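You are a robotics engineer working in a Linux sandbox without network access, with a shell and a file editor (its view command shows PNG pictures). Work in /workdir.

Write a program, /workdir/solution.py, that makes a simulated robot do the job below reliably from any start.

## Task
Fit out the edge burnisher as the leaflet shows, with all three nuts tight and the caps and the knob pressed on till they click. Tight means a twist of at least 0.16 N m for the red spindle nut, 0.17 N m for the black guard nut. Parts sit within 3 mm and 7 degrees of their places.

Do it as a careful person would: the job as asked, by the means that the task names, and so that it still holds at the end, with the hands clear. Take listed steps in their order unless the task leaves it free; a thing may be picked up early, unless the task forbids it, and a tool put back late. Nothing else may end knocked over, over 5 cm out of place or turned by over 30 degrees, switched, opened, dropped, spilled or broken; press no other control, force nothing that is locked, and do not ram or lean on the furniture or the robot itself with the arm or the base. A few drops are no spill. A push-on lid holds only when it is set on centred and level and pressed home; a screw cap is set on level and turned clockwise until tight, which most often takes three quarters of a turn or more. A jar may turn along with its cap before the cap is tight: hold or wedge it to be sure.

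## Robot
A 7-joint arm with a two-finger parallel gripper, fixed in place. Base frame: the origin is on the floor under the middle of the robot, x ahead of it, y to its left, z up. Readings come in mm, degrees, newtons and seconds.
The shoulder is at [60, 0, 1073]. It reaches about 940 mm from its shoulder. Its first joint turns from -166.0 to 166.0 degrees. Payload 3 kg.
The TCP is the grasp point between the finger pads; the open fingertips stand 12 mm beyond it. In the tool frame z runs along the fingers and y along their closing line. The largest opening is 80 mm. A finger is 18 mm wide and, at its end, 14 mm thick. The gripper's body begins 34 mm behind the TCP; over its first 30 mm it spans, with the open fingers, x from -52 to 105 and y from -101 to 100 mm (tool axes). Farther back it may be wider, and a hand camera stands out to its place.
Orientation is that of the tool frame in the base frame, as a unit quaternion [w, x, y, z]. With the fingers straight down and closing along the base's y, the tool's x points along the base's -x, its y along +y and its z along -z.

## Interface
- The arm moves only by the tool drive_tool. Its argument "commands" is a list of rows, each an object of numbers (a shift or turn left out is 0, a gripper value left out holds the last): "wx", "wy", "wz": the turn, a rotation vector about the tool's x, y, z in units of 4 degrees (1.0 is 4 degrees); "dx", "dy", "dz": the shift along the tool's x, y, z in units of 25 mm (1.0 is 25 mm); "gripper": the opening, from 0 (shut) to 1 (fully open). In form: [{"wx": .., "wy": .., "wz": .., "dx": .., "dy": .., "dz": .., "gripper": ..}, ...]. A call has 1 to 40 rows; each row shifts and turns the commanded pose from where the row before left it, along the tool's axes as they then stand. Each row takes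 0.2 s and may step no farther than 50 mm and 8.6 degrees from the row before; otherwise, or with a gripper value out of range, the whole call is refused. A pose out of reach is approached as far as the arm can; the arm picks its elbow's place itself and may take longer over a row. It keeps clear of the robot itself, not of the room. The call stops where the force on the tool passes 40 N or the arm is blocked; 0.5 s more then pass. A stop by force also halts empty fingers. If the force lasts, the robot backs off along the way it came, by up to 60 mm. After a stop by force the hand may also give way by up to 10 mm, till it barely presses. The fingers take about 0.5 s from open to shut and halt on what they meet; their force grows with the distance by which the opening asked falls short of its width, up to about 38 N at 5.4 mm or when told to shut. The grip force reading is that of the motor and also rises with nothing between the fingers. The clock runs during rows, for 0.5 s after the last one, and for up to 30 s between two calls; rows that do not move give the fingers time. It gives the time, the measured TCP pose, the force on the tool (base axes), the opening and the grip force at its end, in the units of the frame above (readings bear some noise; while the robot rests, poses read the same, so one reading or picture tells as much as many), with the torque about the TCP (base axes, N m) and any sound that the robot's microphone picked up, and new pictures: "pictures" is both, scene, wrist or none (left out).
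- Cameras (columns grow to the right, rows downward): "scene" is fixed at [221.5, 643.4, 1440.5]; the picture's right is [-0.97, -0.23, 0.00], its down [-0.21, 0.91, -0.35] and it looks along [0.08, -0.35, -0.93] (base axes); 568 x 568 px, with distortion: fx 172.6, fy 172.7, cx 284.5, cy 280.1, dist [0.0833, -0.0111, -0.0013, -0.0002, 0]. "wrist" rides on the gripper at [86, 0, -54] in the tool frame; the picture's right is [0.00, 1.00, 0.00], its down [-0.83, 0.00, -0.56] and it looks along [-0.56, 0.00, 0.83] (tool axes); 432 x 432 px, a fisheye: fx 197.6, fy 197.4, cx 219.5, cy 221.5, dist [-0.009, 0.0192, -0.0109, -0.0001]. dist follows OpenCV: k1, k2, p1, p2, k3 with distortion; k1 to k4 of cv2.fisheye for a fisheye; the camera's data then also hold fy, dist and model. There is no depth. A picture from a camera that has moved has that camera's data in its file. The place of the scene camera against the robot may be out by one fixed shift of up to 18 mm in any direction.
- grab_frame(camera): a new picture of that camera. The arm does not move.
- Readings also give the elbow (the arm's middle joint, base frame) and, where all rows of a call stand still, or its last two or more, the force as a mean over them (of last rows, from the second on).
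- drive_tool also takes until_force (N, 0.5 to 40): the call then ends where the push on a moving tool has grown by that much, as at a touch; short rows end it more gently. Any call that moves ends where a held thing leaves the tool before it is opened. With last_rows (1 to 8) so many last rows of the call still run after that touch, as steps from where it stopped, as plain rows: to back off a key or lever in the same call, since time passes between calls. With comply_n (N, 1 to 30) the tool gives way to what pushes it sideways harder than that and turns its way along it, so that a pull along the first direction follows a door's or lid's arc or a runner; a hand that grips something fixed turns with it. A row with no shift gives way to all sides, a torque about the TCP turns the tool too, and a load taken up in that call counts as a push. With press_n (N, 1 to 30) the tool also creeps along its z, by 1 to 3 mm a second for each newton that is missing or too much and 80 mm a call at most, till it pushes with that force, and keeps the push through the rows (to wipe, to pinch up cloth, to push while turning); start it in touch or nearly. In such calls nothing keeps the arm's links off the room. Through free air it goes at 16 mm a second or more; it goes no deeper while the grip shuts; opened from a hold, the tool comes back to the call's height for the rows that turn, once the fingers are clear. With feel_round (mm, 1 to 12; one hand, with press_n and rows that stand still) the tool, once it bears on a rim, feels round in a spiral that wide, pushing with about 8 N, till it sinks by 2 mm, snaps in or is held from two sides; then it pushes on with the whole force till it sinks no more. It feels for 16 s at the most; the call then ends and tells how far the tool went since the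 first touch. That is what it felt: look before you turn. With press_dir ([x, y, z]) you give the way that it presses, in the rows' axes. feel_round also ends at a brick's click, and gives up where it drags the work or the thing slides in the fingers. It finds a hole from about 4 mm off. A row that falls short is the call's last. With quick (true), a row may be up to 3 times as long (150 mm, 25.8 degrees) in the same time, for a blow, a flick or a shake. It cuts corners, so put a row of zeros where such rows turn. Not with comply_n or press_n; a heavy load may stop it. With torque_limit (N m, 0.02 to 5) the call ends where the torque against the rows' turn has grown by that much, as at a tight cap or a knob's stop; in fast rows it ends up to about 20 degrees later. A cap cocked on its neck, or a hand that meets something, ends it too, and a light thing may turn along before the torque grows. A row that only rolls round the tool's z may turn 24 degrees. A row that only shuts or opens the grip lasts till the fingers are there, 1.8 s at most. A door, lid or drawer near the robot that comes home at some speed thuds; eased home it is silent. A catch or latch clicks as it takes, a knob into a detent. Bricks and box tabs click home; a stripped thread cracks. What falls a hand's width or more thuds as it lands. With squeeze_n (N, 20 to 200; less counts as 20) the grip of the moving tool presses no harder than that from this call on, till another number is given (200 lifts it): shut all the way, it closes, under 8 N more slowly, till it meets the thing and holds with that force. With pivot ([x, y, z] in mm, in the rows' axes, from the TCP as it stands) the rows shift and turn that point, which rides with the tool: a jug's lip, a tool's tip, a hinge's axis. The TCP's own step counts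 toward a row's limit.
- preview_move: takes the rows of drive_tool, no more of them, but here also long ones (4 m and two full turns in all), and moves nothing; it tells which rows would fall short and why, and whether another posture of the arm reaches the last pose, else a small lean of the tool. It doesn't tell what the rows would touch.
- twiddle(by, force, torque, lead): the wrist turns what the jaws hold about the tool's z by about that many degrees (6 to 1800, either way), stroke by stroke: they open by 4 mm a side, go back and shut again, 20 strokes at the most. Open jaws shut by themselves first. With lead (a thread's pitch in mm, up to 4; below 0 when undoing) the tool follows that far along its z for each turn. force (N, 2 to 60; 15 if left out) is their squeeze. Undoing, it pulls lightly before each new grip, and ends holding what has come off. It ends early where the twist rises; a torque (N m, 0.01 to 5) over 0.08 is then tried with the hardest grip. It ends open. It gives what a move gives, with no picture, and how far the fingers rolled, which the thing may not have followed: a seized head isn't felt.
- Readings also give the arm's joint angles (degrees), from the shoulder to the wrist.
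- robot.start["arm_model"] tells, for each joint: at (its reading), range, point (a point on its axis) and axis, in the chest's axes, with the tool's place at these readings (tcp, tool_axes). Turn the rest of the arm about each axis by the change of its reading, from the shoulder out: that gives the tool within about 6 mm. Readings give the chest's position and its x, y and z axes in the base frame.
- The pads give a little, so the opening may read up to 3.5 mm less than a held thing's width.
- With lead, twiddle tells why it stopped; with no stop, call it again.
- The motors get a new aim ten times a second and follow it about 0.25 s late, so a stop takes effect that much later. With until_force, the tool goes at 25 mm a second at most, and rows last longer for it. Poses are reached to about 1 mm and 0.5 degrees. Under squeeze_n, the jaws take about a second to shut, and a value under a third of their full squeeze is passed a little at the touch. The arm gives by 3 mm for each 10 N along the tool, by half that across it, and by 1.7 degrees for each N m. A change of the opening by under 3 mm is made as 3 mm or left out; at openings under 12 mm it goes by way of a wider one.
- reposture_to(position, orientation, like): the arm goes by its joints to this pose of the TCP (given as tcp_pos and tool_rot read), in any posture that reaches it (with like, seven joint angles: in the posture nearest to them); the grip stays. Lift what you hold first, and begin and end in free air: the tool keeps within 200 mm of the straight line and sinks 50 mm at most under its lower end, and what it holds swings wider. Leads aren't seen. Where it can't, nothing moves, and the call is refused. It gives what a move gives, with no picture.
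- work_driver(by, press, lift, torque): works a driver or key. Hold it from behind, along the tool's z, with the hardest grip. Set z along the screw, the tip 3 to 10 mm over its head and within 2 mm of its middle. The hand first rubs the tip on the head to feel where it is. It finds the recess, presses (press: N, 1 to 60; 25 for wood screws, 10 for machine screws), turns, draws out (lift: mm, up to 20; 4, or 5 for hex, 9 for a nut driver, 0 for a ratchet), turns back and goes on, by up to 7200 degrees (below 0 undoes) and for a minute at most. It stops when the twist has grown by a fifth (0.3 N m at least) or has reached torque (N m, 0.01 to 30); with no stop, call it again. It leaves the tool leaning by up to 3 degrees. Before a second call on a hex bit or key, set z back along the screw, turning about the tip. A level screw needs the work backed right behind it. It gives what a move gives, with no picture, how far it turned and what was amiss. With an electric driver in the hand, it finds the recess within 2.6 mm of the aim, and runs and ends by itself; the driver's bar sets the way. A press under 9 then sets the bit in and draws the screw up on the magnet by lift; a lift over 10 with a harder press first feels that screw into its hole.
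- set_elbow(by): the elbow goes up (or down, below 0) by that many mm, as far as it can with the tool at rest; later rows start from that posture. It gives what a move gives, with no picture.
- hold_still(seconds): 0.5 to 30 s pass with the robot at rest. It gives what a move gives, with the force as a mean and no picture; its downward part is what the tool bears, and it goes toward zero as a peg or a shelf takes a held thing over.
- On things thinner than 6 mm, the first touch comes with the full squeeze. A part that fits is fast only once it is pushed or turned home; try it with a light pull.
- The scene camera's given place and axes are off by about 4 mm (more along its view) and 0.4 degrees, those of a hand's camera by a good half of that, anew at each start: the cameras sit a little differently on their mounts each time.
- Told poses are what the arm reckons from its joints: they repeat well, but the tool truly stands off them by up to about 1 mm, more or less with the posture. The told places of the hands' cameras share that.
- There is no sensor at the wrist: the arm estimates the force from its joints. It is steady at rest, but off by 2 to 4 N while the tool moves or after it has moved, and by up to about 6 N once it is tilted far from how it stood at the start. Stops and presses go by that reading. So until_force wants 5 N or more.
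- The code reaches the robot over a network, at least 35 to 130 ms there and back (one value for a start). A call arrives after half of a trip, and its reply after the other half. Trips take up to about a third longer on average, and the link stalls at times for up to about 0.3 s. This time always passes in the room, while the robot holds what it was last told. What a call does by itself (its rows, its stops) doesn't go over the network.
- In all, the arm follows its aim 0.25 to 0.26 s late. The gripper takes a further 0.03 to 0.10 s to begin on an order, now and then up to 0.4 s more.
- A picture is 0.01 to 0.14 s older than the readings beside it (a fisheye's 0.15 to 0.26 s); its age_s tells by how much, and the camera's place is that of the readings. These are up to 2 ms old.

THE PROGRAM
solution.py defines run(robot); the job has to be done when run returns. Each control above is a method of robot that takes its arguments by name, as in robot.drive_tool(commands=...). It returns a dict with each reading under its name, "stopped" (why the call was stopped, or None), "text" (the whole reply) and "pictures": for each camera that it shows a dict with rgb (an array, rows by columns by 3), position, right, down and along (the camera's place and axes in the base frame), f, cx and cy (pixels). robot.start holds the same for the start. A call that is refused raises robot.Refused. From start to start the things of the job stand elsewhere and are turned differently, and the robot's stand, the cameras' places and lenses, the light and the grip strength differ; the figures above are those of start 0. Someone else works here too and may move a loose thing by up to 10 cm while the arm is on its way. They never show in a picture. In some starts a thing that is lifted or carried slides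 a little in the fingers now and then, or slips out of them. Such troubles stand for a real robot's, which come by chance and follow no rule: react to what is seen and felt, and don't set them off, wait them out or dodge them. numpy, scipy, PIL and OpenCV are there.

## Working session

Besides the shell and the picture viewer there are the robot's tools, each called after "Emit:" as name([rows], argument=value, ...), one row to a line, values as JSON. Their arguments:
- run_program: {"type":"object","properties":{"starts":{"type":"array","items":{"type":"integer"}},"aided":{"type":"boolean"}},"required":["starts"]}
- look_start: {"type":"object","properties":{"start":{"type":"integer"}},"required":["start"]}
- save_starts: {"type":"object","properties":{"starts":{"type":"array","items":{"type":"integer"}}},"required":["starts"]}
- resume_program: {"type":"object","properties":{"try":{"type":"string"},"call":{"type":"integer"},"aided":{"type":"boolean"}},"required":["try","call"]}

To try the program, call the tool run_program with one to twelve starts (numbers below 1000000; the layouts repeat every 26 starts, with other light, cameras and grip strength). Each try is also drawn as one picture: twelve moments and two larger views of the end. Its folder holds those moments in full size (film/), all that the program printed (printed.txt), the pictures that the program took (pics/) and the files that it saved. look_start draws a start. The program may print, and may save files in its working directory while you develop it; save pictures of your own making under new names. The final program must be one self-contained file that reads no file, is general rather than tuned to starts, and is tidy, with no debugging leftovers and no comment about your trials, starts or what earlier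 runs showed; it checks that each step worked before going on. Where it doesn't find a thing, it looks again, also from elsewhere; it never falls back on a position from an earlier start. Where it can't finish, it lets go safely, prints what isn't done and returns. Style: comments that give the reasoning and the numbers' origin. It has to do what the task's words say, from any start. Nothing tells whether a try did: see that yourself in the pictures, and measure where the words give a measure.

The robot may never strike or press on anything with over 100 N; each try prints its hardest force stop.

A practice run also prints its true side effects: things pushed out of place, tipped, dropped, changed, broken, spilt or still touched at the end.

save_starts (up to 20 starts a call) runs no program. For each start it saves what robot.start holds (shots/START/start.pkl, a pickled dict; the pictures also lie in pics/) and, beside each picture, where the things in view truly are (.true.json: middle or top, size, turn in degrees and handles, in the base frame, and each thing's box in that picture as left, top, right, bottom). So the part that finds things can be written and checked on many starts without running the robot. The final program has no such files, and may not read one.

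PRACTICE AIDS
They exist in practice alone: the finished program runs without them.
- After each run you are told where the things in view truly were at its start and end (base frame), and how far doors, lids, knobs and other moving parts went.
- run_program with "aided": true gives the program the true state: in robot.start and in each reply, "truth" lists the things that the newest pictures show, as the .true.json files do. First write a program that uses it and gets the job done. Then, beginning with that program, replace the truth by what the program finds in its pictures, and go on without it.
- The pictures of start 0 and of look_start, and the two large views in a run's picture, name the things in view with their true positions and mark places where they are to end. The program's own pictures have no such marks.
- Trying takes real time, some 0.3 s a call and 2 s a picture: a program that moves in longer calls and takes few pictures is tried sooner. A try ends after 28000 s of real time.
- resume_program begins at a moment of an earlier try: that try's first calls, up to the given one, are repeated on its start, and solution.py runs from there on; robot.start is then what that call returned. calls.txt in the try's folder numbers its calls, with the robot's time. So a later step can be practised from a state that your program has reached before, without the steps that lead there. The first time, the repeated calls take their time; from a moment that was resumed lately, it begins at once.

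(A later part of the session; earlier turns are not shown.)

View /tmp/a.png

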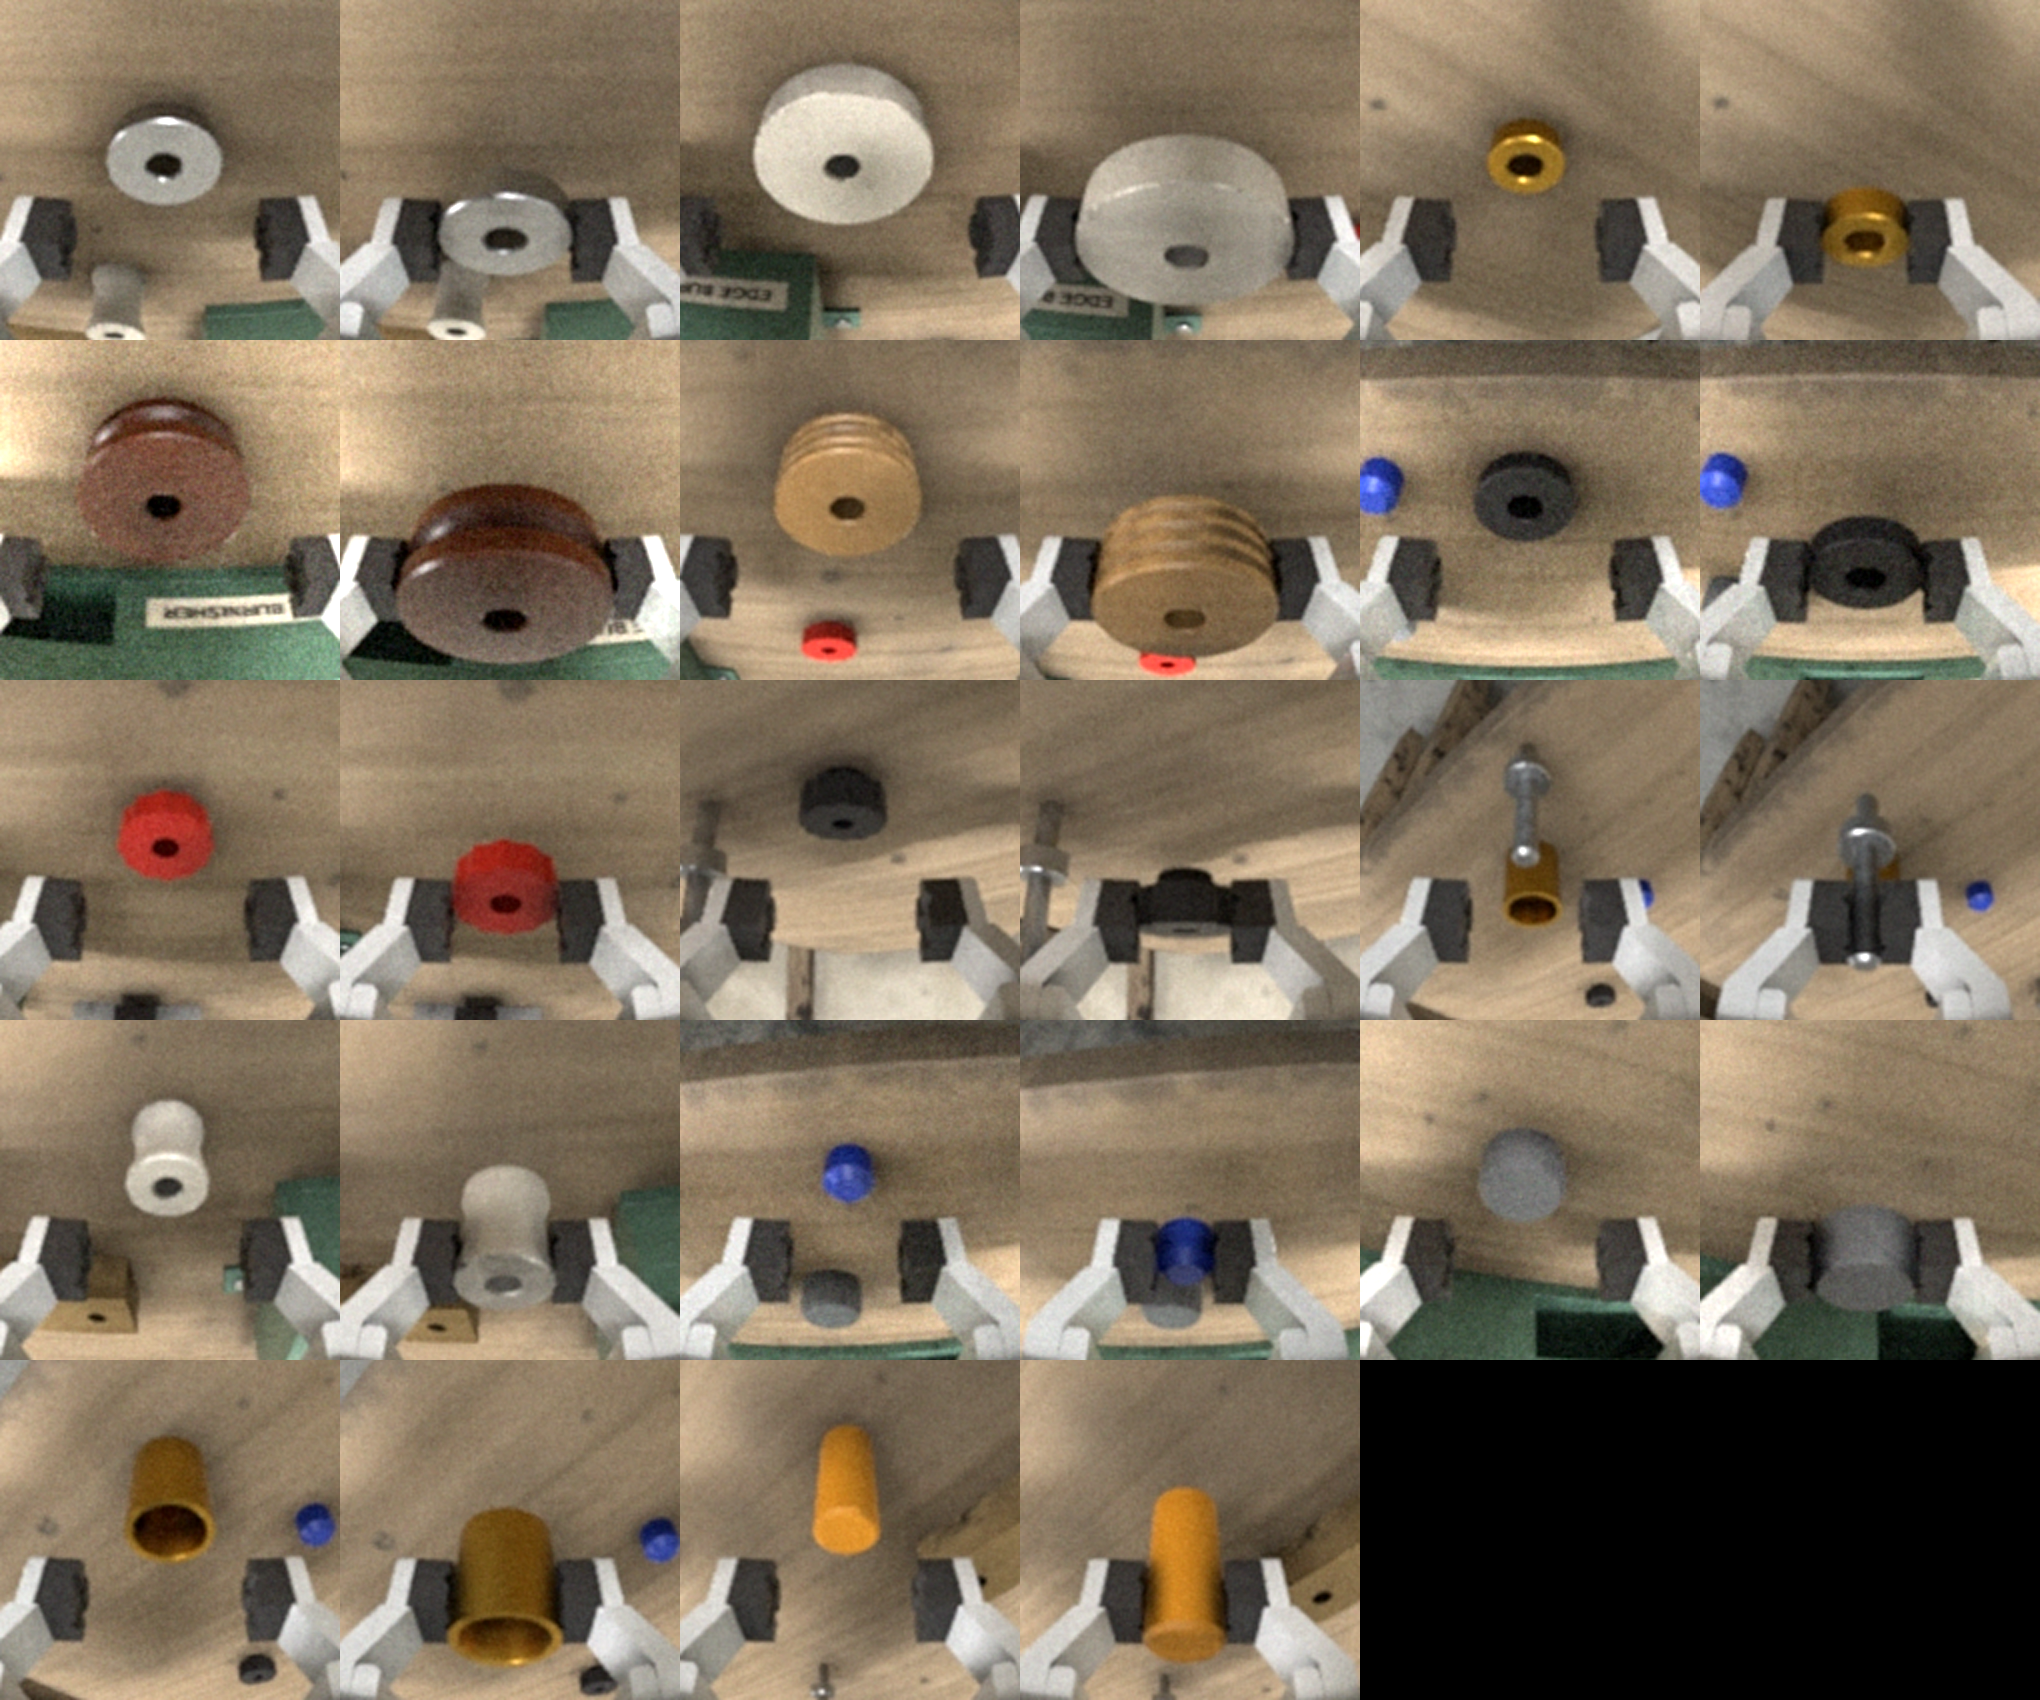

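```bash
cd /workdir; ls -la . src dev; cat src/a_geo.py src/a_tmp.py src/b_arm.py
```

```text
.:
total 44
drwxr-xr-x  8 agent agent  4096 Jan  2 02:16 .
drwxr-xr-x 22 root  root   4096 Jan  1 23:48 ..
drwxr-xr-x  3 agent agent  4096 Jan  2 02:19 dev
drwxr-xr-x  2 agent agent  4096 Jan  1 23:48 pics
drwxr-xr-x 29 agent agent  4096 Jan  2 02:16 runs
drwxr-xr-x 22 agent agent  4096 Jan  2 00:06 shots
-rw-r--r--  1 agent agent 10985 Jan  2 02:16 solution.py
drwxr-xr-x  2 agent agent  4096 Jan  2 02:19 src
drwxr-xr-x  3 agent agent  4096 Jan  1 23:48 start0

dev:
total 84
drwxr-xr-x 3 agent agent 4096 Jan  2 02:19 .
drwxr-xr-x 8 agent agent 4096 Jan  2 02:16 ..
drwxr-xr-x 2 agent agent 4096 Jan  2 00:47 __pycache__
-rw-r--r-- 1 agent agent 5357 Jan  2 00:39 base.py
-rw-r--r-- 1 agent agent 1339 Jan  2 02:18 cal.py
-rw-r--r-- 1 agent agent 2666 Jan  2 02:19 col.py
-rw-r--r-- 1 agent agent 1922 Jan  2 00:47 ex.py
-rw-r--r-- 1 agent agent 3042 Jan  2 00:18 fit.py
-rw-r--r-- 1 agent agent  953 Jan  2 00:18 geo1.py
-rw-r--r-- 1 agent agent 1214 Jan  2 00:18 geo2.py
-rw-r--r-- 1 agent agent 1652 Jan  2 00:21 geo3.py
-rw-r--r-- 1 agent agent  779 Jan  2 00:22 geo4.py
-rw-r--r-- 1 agent agent  709 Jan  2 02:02 geo5.py
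-rw-r--r-- 1 agent agent 1375 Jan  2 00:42 lay.py
-rw-r--r-- 1 agent agent  585 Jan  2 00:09 leaf.py
-rw-r--r-- 1 agent agent  640 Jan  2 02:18 lib.py
-rw-r--r-- 1 agent agent  919 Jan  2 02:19 sl.py
-rw-r--r-- 1 agent agent 1367 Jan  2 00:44 stroke.py
-rw-r--r-- 1 agent agent 1639 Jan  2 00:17 tri.py
-rw-r--r-- 1 agent agent  580 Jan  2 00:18 x006.pkl

src:
total 40
drwxr-xr-x 2 agent agent 4096 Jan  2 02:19 .
drwxr-xr-x 8 agent agent 4096 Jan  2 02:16 ..
-rw-r--r-- 1 agent agent 1645 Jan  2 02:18 a_geo.py
-rw-r--r-- 1 agent agent   31 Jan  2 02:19 a_tmp.py
-rw-r--r-- 1 agent agent 6834 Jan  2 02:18 b_arm.py
-rw-r--r-- 1 agent agent 8508 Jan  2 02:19 c_view.py
-rw-r--r-- 1 agent agent 2129 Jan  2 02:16 t_survey.py
import math
from functools import cached_property

import cv2
import numpy as np
from scipy import ndimage
from scipy.optimize import least_squares, linear_sum_assignment
from scipy.spatial.transform import Rotation

UP = np.array([0.0, 0.0, 1.0])
TABLE = 740.0           # height of the bench top
DECK = 800.0            # height of the burnisher's top face


class Trouble(Exception):
    """A step did not go as planned; the caller may look again and retry."""


# ---------------------------------------------------------------- geometry

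def rotz(deg):
    c, s = math.cos(math.radians(deg)), math.sin(math.radians(deg))
    return np.array([[c, -s, 0], [s, c, 0], [0, 0, 1]])


def roty(deg):
    c, s = math.cos(math.radians(deg)), math.sin(math.radians(deg))
    return np.array([[c, 0, s], [0, 1, 0], [-s, 0, c]])


def heading(deg):
    return rotz(deg)[:, 0]


def bearing(v):
    return math.degrees(math.atan2(v[1], v[0]))


def wrap(deg, middle=0.0):
    return (deg - middle + 180) % 360 - 180 + middle


def unit(v):
    return v / (np.linalg.norm(v, axis=-1, keepdims=True) + 1e-9)


def dot(a, b):
    return (a * b).sum(-1)


def flat(v):
    return math.hypot(v[0], v[1])


def at_height(p, z):
    return np.array([p[0], p[1], z], float)


def hand_axes(yaw, lean=0.0):
    """Fingers down and closing level, the camera looking toward `yaw`.
    A positive lean lifts the camera and points the fingers to its side."""
    return rotz(yaw) @ np.diag([-1.0, 1.0, -1.0]) @ roty(lean)


def yaw_and_lean(axes):
    yaw = bearing(axes[:, 1]) - 90
    return yaw, math.degrees(math.atan2(-axes[:, 2] @ heading(yaw), -axes[2, 2]))
WOOD = np.array([0.10, -0.16])


# ---------------------------------------------------------------- the arm

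class Arm:
    """Drives the tool to poses. Rows are relative to the commanded pose, so that is tracked here."""

    def __init__(self, robot):
        self.robot = robot
        self.reply = robot.start
        self.shoulder = np.array(robot.start["chest position"]) + robot.start["arm_model"]["point"][0]
        self.opening = 80.0
        self.sounds = []
        self.adopt()

    def measured(self):
        w, x, y, z = self.reply["tool_rot"]
        return np.array(self.reply["tcp_pos"], float), Rotation.from_quat([x, y, z, w]).as_matrix()

    def adopt(self):
        self.p, self.axes = self.measured()

    @property
    def width(self):
        return self.reply["gripper_width"]

    def note(self, reply):
        self.reply = reply
        self.sounds += [line for line in reply["text"].split("\n") if line.startswith("heard")]
        return reply

    def posture(self, p, axes):
        """For tool poses reached with the elbow up: wrist centre, forearm direction, joint angles, and
        the room left to the arm's limits (about mm or degrees, negative when out of reach).
        The link lengths and the elbow's offsets (as angles) are those of arm_model."""
        upper, fore = 326.6, 392.8
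        # The wrist centre lies on a circle round the tool's axis; the last joint's angle says where.
        roll = np.radians(np.arange(-224.0, 135, 4))
        x, y, z = (axes[..., None, :, i] for i in range(3))
        link = y * np.sin(roll)[:, None] - x * np.cos(roll)[:, None]
        wrist = p[..., None, :] - 207 * z - 88 * link - self.shoulder
        span = np.linalg.norm(wrist, axis=-1)
        out = unit(wrist)
        dip = np.arccos(np.clip((span ** 2 + fore ** 2 - upper ** 2) / (2 * span * fore), -1, 1)) + 0.212
        forearm = out * np.cos(dip)[..., None] - unit(UP - out * out[..., 2:]) * np.sin(dip)[..., None]
        slope, side, hinge = np.arccos(out[..., 2]), unit(np.cross(UP, out)), np.cross(link, z)
        lift = slope - np.arccos(np.clip((span ** 2 + upper ** 2 - fore ** 2) / (2 * span * upper), -1, 1)) - 0.255
        q = np.degrees(np.stack([np.arctan2(out[..., 1], out[..., 0]), lift, 0 * lift, slope + dip - lift,
                                 np.arctan2(dot(np.cross(side, hinge), forearm), dot(side, hinge)),
                                 np.arctan2(dot(forearm, link), dot(forearm, z)), roll + 0 * lift], -1))
        room = np.min([717 - span, 171 - q[..., 3], q[..., 5] + 23, 170 - q[..., 5], 158 - abs(q[..., 6] + 45)], 0)
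        # The wrist's hinge has to stand square to the forearm; of the two ways, take the unflipped one.
        best = np.argmax(0.1 * dot(hinge, side) - abs(dot(hinge, forearm)), -1)[..., None, None]
        wrist, forearm, q, room = (np.take_along_axis(a, best, -2)[..., 0, :] for a in (wrist, forearm, q, room[..., None]))
        return wrist + self.shoulder, forearm, q, room[..., 0]

    def straighten(self):
        """Rows let the upper arm twist away bit by bit until poses fall out of reach; this undoes it."""
        if abs(self.reply["joint angles"][2]) < 20:
            return
        x, y, z, w = Rotation.from_matrix(self.axes).as_quat()
        try:
            self.note(self.robot.reposture_to(position=self.p.tolist(), orientation=[float(v) for v in (w, x, y, z)],
                                              like=self.posture(self.p, self.axes)[2].tolist()))
        except self.robot.Refused:
            self.note(self.robot.set_elbow(by=200))

    def rows(self, poses, step=45.0, turn=8.0):
        """Rows through the poses in straight legs, each with the pose that it leads to."""
        p, axes, out = self.p, self.axes, []
        for goal, goal_axes in poses:
            spin = Rotation.from_matrix(axes.T @ goal_axes).as_rotvec(degrees=True)
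            n = max(1, math.ceil(np.linalg.norm(goal - p) / step), math.ceil(np.linalg.norm(spin) / turn))
            shift = (goal - p) / n
            for _ in range(n):
                numbers = [*(axes.T @ shift / 25), *(spin / n / 4)]
                p, axes = p + shift, axes @ Rotation.from_rotvec(spin / n, degrees=True).as_matrix()
                out.append((dict(zip(("dx", "dy", "dz", "wx", "wy", "wz"), map(float, numbers))), p, axes))
        return out

    def follow(self, poses, step=45.0, opening=None, rest=False, turn=8.0, **options):
        """Moves through free air; anything that ends the move early is trouble."""
        rows = self.rows(poses + poses[-1:] * rest, step, turn)
        if opening is not None and opening != self.opening:
            rows[0][0]["gripper"] = opening / 80
            self.opening = opening
        for i in range(0, len(rows), 40):
            reply = self.note(self.robot.drive_tool(commands=[r[0] for r in rows[i:i + 40]], **options))
            if reply["stopped"] or "out of reach" in reply["text"]:
                self.adopt()
                raise Trouble("a move ended early: " + (reply["stopped"] or "out of reach")[:90])
            self.p, self.axes = rows[i:i + 40][-1][1:]
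        # The tool rests within a millimetre of its aim, so the reading slowly cures any error in the tracking.
        p, axes = self.measured()
        self.p = self.p + 0.3 * (p - self.p)
        self.axes = self.axes @ Rotation.from_rotvec(0.3 * Rotation.from_matrix(self.axes.T @ axes).as_rotvec()).as_matrix()

    def go(self, p, axes=None, **options):
        self.follow([(np.array(p, float), self.axes if axes is None else axes)], **options)

    def polar(self, p, axes):
        """Bearing and distance from the shoulder, height, yaw against that bearing (unwrapped
        about the middle of the last joint's range) and lean."""
        yaw, lean = yaw_and_lean(axes)
        turn = bearing(p - self.shoulder)
        return np.array([turn, flat(p - self.shoulder), p[2], wrap(yaw - turn, 45), lean])

    def from_polar(self, turn, radius, z, yaw, lean):
        return at_height(self.shoulder + radius * heading(turn), z), hand_axes(turn + yaw, lean)

    def arc(self, stops):
        """Poses between polar stops: these keep off the robot's own column and the wrist's end stop."""
        poses = []
        for a, b in zip(stops, stops[1:]):
            d = b - a
            length = math.hypot(math.radians(d[0]) * max(a[1], b[1]), d[1], d[2])
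            n = max(1, math.ceil(length / 44), math.ceil(math.hypot(d[0] + d[3], d[4]) / 7.9))
            poses += [self.from_polar(*(a + d * (i + 1) / n)) for i in range(n)]
        return poses

    def swing(self, p, axes, **options):
        self.follow(self.arc([self.polar(self.p, self.axes), self.polar(p, axes)]), **options)

    def picture(self):
        return View(self.robot.grab_frame(camera="wrist")["pictures"]["wrist"], *self.measured(), self.width)
```

```bash
cd /workdir; cat src/c_view.py src/t_survey.py; cat dev/lib.py dev/cal.py dev/col.py dev/sl.py
```

```text
# ---------------------------------------------------------------- pictures

class View:
    """One picture with its camera, and the hand's pose if the camera rides on it."""

    def __init__(self, shot, tcp=None, axes=None, width=80.0):
        self.rgb, self.tcp, self.hand, self.width = shot["rgb"], tcp, axes, width
        u, _, vt = np.linalg.svd(np.array([shot["right"], shot["down"], shot["along"]], float).T)
        self.told = np.array(shot["position"], float), u @ vt
        self.p, self.axes = self.told
        self.f = np.array([shot["f"], shot.get("fy", shot["f"])])
        self.centre = np.array([shot["cx"], shot["cy"]])
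        self.k = np.array(shot.get("dist", [0] * 5), float)
        self.fisheye = shot.get("model") == "fisheye"

    def remount(self, mount):
        """Applies the camera's shift (mm) and turn (degrees) on its mount, in its own axes."""
        p, axes = self.told
        self.p = p + axes @ mount[:3]
        self.axes = axes @ Rotation.from_rotvec(mount[3:], degrees=True).as_matrix()
        return self

    def project(self, points):
        q = (points - self.p) @ self.axes
        r = np.hypot(q[..., 0], q[..., 1]) + 1e-9
        t = np.arctan2(r, q[..., 2])
        t2, k = t * t, self.k
        return q[..., :2] * (t * (1 + t2 * (k[0] + t2 * (k[1] + t2 * (k[2] + t2 * k[3])))) / r)[..., None] * self.f + self.centre

    def on_level(self, pixels, z):
        """Where the rays through these pixels meet the level z."""
        matrix = np.array([[self.f[0], 0, self.centre[0]], [0, self.f[1], self.centre[1]], [0, 0, 1]])
        undistort = cv2.fisheye.undistortPoints if self.fisheye else cv2.undistortPoints
        xy = undistort(np.asarray(pixels, float).reshape(-1, 1, 2), matrix, self.k)[:, 0]
        rays = np.c_[xy, np.ones(len(xy))] @ self.axes.T
        return self.p + rays * ((z - self.p[2]) / np.minimum(rays[:, 2], -1e-3))[:, None]

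    def clear(self, pixels):
        """Which pixels show the room: inside the lens's circle, and off the fingers and the hand's body."""
        u, v = pixels[..., 0] - self.centre[0], pixels[..., 1] - self.centre[1]
        between = (abs(u) < 0.82 * self.width - 3) & (v < 112)
        return (np.hypot(u, v + 5) < 204) & ((v < 36) | between)

    def sample(self, image, pixels, how=cv2.INTER_LINEAR):
        grid = pixels.reshape(-1, pixels.shape[-2], 2).astype(np.float32)
        return cv2.remap(image, grid, None, how).reshape(pixels.shape[:-1] + image.shape[2:])

    @cached_property
    def tones(self):
        """The picture on a scale that weighs dark and bright edges more alike."""
        return np.sqrt(cv2.GaussianBlur(self.rgb.astype(np.float32), (0, 0), 0.6) + 4)

    @cached_property
    def colours(self):
        """Per pixel, against the bench's wood: log of red/green, of blue/green, and of brightness.
        The wood is the commonest warm colour in sight, so this takes out the camera's cast, and its
        brightness is taken locally, which takes out soft shadows."""
        logs = np.log(cv2.GaussianBlur(self.rgb.astype(np.float32), (0, 0), 0.7) + 6)
        tint, bright = logs[..., [0, 2]] - logs[..., [1]], logs[..., 1]
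        room = self.clear(np.dstack(np.indices(bright.shape)[::-1]))
        hand = np.median(tint[-50:-25, 170:270], (0, 1))        # the hand's body is a neutral grey
        seen = tint[room]
        wood = hand + WOOD
        for radius in (0.12, 0.06):
            near = np.linalg.norm(seen - wood, axis=1) < radius
            wood = np.median(seen[near], 0) if near.sum() > 500 else wood
        tint = tint - wood
        weight = (room & (np.linalg.norm(tint, axis=2) < 0.07)).astype(np.float32) + 1e-4
        local = cv2.GaussianBlur(bright * weight, (0, 0), 9) / cv2.GaussianBlur(weight, (0, 0), 9)
        return np.dstack([tint, bright - local]).astype(np.float32)

    @cached_property
    def foreign(self):
        """From 0 on wood to 1 on anything else. The grain strays by about 0.04 in tint."""
        return np.clip(np.linalg.norm(self.colours / np.float32([0.1, 0.11, 0.6]), axis=2) * 1.4 - 0.8, 0, 1)

    def edges(self, points, tangents, reach):
        """For points of a model's outline: the strongest edge within `reach` pixels across it,
        the direction across, and a weight that is zero where there is no edge."""
        pixels = self.project(points)
        along = unit(self.project(points + 0.3 * tangents) - pixels)
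        across = along[:, ::-1] * [1, -1]
        steps = np.arange(-reach - 1, reach + 1.01, 0.5)
        line = pixels[:, None] + steps[:, None] * across[:, None]
        profile = sum(self.sample(self.tones, line + s * along[:, None], cv2.INTER_CUBIC) for s in (-1, 0, 1)) / 3
        slope = np.linalg.norm(profile[:, 2:] - profile[:, :-2], axis=2)
        n, i = np.arange(len(points)), np.argmax(slope[:, 1:-1], 1) + 1
        a, b, c = slope[n, i - 1], slope[n, i], slope[n, i + 1]
        offset = steps[i + 1] + 0.25 * (a - c) / np.minimum(a - 2 * b + c, -1e-6)
        good = (b >= a) & (b >= c) & (b > 0.2) & self.clear(pixels)
        return pixels + across * np.where(good, offset, 0)[:, None], across, np.where(good, np.minimum(b, 1.5) / 1.5, 0)


# ---------------------------------------------------------------- fitting outlines to pictures
# An outline is an array of points with their tangents, n x 6.

def circle(x, y, z, radius, n=24):
    c, s = np.cos(np.arange(n) * 2 * np.pi / n), np.sin(np.arange(n) * 2 * np.pi / n)
    return np.c_[x + radius * c, y + radius * s, z + 0 * c, -s, c, 0 * c]


def line(a, b, n):
    a, b = np.array(a, float), np.array(b, float)
    return np.c_[a + (np.arange(n)[:, None] + 0.5) / n * (b - a), np.tile(unit(b - a), (n, 1))]


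def flanks(eye, x, y, low, high, radius, n=8):
    """The two sides of an upright cylinder as seen from `eye`."""
    gap = eye - [x, y, 0]
    spread = math.degrees(math.acos(min(1.0, radius / (flat(gap) + 1e-6))))
    feet = [[x, y, 0] + radius * heading(bearing(gap) + s * spread) for s in (1, -1)]
    return np.vstack([line(at_height(f, low), at_height(f, high), n) for f in feet])


def turned(pose):
    """The axes of a pose (x, y, z, yaw, tilt about the base's x, tilt about its y)."""
    return Rotation.from_rotvec([pose[4], pose[5], 0], degrees=True).as_matrix() @ rotz(pose[3])


def fit(views, outline, pose, leeway, reaches=(4, 2.5, 1.5, 1.5), mount=None):
    """Moves a thing's outline onto the edges in the views. `outline(eye)` gives it in the thing's own
    frame, `leeway` how far each number of the pose is expected to be off (0 holds it). With `mount`,
    the camera's mount is fitted too. Returns the pose (and mount), and the share of the outline
    that found an edge within 0.7 pixels."""
    start = np.r_[pose, [] if mount is None else mount].astype(float)
    leeway = np.r_[leeway, [] if mount is None else [8, 8, 8, 1, 1, 1]].astype(float)
    loose, x, share = np.flatnonzero(leeway), start.copy(), 0.0

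    def misses(x, found):
        axes, out = turned(x), []
        for view, (points, edge, across, _) in zip(views, found):
            if mount is not None:
                view.remount(x[6:])
            out.append(dot(view.project(points @ axes.T + x[:3]) - edge, across))
        return np.concatenate(out)

    for reach in reaches:
        axes, found, in_sight = turned(x), [], 0
        for view in views:
            if mount is not None:
                view.remount(x[6:])
            shape = outline((view.p - x[:3]) @ axes)
            points = shape[:, :3] @ axes.T + x[:3]
            found.append((shape[:, :3], *view.edges(points, shape[:, 3:] @ axes.T, reach)))
            in_sight += view.clear(view.project(points)).sum()
        strength = np.concatenate([f[3] for f in found])
        miss = misses(x, found)
        slopes = np.stack([(misses(x + 0.02 * np.eye(len(x))[i], found) - miss) / 0.02 for i in loose], 1)
        step = np.zeros(len(loose))
        for scale in np.geomspace(reach, reach / 5, 6):
            # Cauchy weights shed the edges of other things. A point counts as good to half a pixel.
            weight = 4 * strength / (1 + ((miss + slopes @ step) / scale) ** 2)
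            step = np.linalg.solve(slopes.T * weight @ slopes + np.diag(leeway[loose] ** -2.0),
                                   (start - x)[loose] / leeway[loose] ** 2 - slopes.T * weight @ miss)
        x[loose] += step
        share = ((abs(misses(x, found)) < 0.7) & (strength > 0)).sum() / max(in_sight, 20)
    return x, share

import pickle
def green_top(view):
    im = cv2.GaussianBlur(view.rgb, (0, 0), 1).astype(float)
    g = ((im[..., 1] > im[..., 0] * 1.2) & (im[..., 1] > im[..., 2] * 1.02) & (im[..., 1] > 40)).astype(np.uint8)
    g = cv2.morphologyEx(g, cv2.MORPH_OPEN, np.ones((5, 5))); n, l, st, ce = cv2.connectedComponentsWithStats(g); k = 1 + np.argmax(st[1:, 4])
    P = view.on_level(np.argwhere(l == k)[:, ::-1], 795)[:, :2]; (x, y), (w, h), a = cv2.minAreaRect(P.astype(np.float32)); a = a if w > h else a - 90
    if heading(a + 90) @ [x - 60, y, 0] < 0: a += 180
    return np.array([x, y, 0.]), a
def run(robot):
    arm = Arm(robot); V = []; T = {}
    def shot(tag):
        r = robot.grab_frame(camera='wrist')
        for t in r.get('truth', []): T[(t['name'], tuple(t['centre']))] = t
        V.append(dict(tag=tag, shot=dict(r['pictures']['wrist']), pose=arm.measured(), width=arm.width, q=arm.reply['joint angles'])); return View(V[-1]['shot'])
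    o, a = green_top(View(robot.start['pictures']['scene']))
    az = bearing(o - arm.shoulder)
    arm.swing(at_height(o - 30 * heading(az), 1040), hand_axes(az), rest=True); o, a = green_top(shot('first'))
    try:
        for rel in (-100, -30, 40, 110, 180):
            arm.swing(at_height(o, 935), hand_axes(az + rel), rest=True); shot('ring')
        c = o + rotz(a) @ [145, -60, 0]; az = bearing(c - arm.shoulder); arm.swing(at_height(c, 935), hand_axes(az + 180))
        arm.go(at_height(c, 850), step=25)
        for rel in (180, 90, 0, -90):
            arm.swing(at_height(c, 850), hand_axes(az + rel), rest=True); shot('low')
        arm.go(at_height(c, 980))
        for y, xs in ((-130, (220, 440)), (130, (440, 220, 0, -220, -440)), (-130, (-440, -220, 0))):
            for x in xs:
                d = o + rotz(a) @ [x, y, 0] - at_height(arm.shoulder, 0); p = at_height(arm.shoulder + unit(d) * np.clip(flat(d), 380, 740), 980)
                arm.swing(p, hand_axes(a + 90), rest=True); shot('survey')
    except Trouble as e: print(e)
    print([round(v['q'][2]) for v in V])
    pickle.dump(dict(V=V, T=list(T.values()), o=o, a=a), open('survey.pkl', 'wb'))
import glob,pickle,sys,json
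for f in sorted(glob.glob('/workdir/src/[a-s]_*.py')): exec(compile(open(f).read(),f,'exec'))
def tile(ims,n,path='/tmp/a.png',gain=1.):
    ims=[np.dstack([i]*3) if i.ndim==2 else i for i in ims]; h=max(i.shape[0] for i in ims); w=max(i.shape[1] for i in ims)
    ims=[np.pad(i,((0,h-i.shape[0]),(0,w-i.shape[1]),(0,0))) for i in ims]
    while len(ims)%n: ims.append(np.zeros_like(ims[0]))
    im=np.vstack([np.hstack(ims[i:i+n]) for i in range(0,len(ims),n)])
    cv2.imwrite(path,np.clip(im[...,::-1]*gain,0,255).astype(np.uint8))
def views(d): return [View(v['shot'],*v['pose'],v['width']) for v in d['V']]
import sys,time; sys.path.insert(0,'/workdir/dev')
from lib import *
G=dict(L=150,W=71,hx=75,hy=-45,hr=3.3,rx=-124,ry=-1,rr=14,sx=0,sy=2.5,sr=4.9)
def deck(eye,G=G):
    L,W=G['L'],G['W']
    return np.vstack([line([-L+3,s*W,0],[L-3,s*W,0],40) for s in (1,-1)]+[line([s*L,-W+3,0],[s*L,W-3,0],20) for s in (1,-1)]+
      [circle(s*G['hx'],G['hy'],0,G['hr'],12) for s in (1,-1)]+[circle(G['rx'],G['ry'],0,G['rr'],24),flanks(eye,G['sx'],G['sy'],8,84,G['sr'],12)])
def tcp_in_cam(v,m):
    v.remount(m); t=(v.p-v.tcp)@v.hand; return t
if __name__=='__main__':
  for f in sorted(glob.glob('runs/019_start*/survey.pkl')):
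    d=pickle.load(open(f,'rb')); V=views(d); t=time.time()
    p,s=fit(V[:1],deck,[*d['o'][:2],800,d['a'],0,0],[10,10,0,3,0,0],(8,5,3))
    x,s=fit(V[:6],deck,p,[10,10,0,3,0,0],(8,6,4,2.5,1.5,1.5),mount=np.zeros(6))
    y,s2=fit(V[:10],deck,x[:6],[10,10,0,3,0,0],(2.5,1.5,1.5),mount=x[6:])
    z,s3=fit(V,deck,x[:6],[10,10,0,3,0,0],(2.5,1.5,1.5),mount=y[6:])
    print(f[5:15],round(time.time()-t,1),np.round([s,s2,s3],2),x[[0,1,3]].round(2),x[6:].round(2),'| low',(y-x)[[0,1,3,6,7,8,9,10,11]].round(2),'| all',(z-x)[[0,1,3,6,7,8,9,10,11]].round(2))
    E=[fit([v.remount(y[6:])],deck,y[:6],[3,3,3,1,0,0],(1.5,1.5))[0][:4]-y[:4] for v in V[:10]]
    print('    per view xyz',np.std(E,0).round(2),np.abs(E).max(0).round(2))
from cal import *
import collections
D=dict(collar=(18,10,5.2),felt=(28,16,4.8),spacer=(12,10,5.3),dark=(27,22,4.9),pale=(23,22,4.9),flange=(16,9,5.5),red=(15,15,4),nut=(12,15,2.4),spool=(13,32,3.8),axle=(9,27,4),cap=(8,13,0),knob=(13,17,0),socket=(14,36,11),wax=(10.5,52,0),pan=(35,30,0),guard=(0,3,0),block=(12,26,0))
def kind(n):
    for k,w in dict(collar='collar',felt='felt',spacer='spacer',dark='dark',pale='pale',flange='flange',red='red ',nut='guard nut',spool='spool',axle='guide axle',cap=' cap',knob='knob',socket='socket',wax='stick',pan=' pan',guard='yellow',block='block',leaflet='leaflet').items():
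        if w in n: return k
def truth(d):
    out=[]
    for t in d['T']:
        k=kind(t['name']); c=np.array(t['centre'])
        if not any(k==o[0] and flat(c-o[1])<3 for o in out): out.append((k,c,t['yaw']))
    return out
def calibrated(f):
    d=pickle.load(open(f,'rb')); V=views(d)
    p,s=fit(V[:1],deck,[*d['o'][:2],800,d['a'],0,0],[10,10,0,3,0,0],(8,5,3))
    x,s=fit(V[:6],deck,p,[10,10,0,3,0,0],(8,6,4),mount=np.zeros(6))
    x,s=fit(V,deck,x[:6],[10,10,0,3,0,0],(4,2.5,1.5,1.5),mount=x[6:])
    for v in V: v.remount(x[6:])
    return d,V,x
if __name__=='__main__':
  S=collections.defaultdict(list)
  for f in sorted(glob.glob('runs/019_start*/survey.pkl')):
    d,V,x=calibrated(f); T=truth(d); print(f,len(T),[(k,c.round().tolist(),y) for k,c,y in T if k in('leaflet',)],[((c-x[:3])@rotz(x[3])).round() for k,c,y in T if k in('leaflet','block')],[round(wrap(y-x[3])) for k,c,y in T if k in('leaflet','block')])
    for v in V:
        L=np.log(cv2.GaussianBlur(v.rgb.astype(np.float32),(0,0),.7)+6); F=np.dstack([L[...,0]-L[...,1],L[...,2]-L[...,1],L[...,1]])
        g=np.stack(np.meshgrid(np.arange(-500,500,15.),np.arange(-230,230,15.),[-60.]),-1).reshape(-1,3)@rotz(x[3]).T+x[:3]; px=v.project(g); tab=np.median(v.sample(F,px[v.clear(px)]),0); S['wood'].append(tab)
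        for k,c,y in T:
            if k in('leaflet',None): continue
            r,h,b=D[k]
            P=circle(c[0],c[1],740+h,(r+b)/2,16)[:,:3] if k!='guard' else np.array([[s*u,0,0] for s in(1,-1) for u in (45,55,78)])@rotz(y).T+[c[0],c[1],743]
            px=v.project(P); ring=v.project(circle(c[0],c[1],740,r+25,24)[:,:3])
            if v.clear(px).all() and flat(v.p-c)<(v.p[2]-740)*.9:
                m=np.median(v.sample(F,px),0)-tab; m[2]+=tab[2]-np.median(v.sample(F,ring)[:,2]); S[k].append(m)
                S['table'].append(np.median(v.sample(F,ring[:1]),0)-tab)
  for k,a in S.items():
    a=np.array(a); print(k.ljust(7),len(a),*[f'{np.percentile(a[:,i],5):6.2f}{np.median(a[:,i]):6.2f}{np.percentile(a[:,i],95):6.2f} |' for i in range(3)])
from col import *
def slices(V,x,zs):
    g=np.stack(np.meshgrid(np.arange(-680,680,2.),np.arange(380,-320,-2.),[0.]),-1)[:,:,0]@rotz(x[3]).T+[x[0],x[1],0]; out=[]
    for z in zs:
        P=g+[0,0,z]; n=0; s=0; mn=1
        for v in V:
            px=v.project(P); ok=v.clear(px)&(np.linalg.norm(P-v.p,axis=2)<1.8*(v.p[2]-z)); f=v.sample(v.foreign,px)
            n=n+ok; s=s+ok*f; mn=np.minimum(mn,np.where(ok,f,1))
        out.append((s/np.maximum(n,1),mn,n))
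    return out
if __name__=='__main__':
  ims=[]
  for i in sys.argv[1:]:
    d,V,x=calibrated(f'runs/019_start{i}/survey.pkl'); t=time.time(); S=slices(V,x,(745,765)); print(time.time()-t)
    print([ (np.median((np.log(v.rgb[-50:-25,170:270]+6.))[...,[0,2]]-np.log(v.rgb[-50:-25,170:270]+6.)[...,[1]],(0,1)).round(2), np.median(v.colours[-50:-25,170:270],(0,1))[:2].round(2)) for v in V[:3]])
    ims+=[S[0][0]*255,S[0][1]*255,S[1][1]*255]
  tile(ims,3)
```

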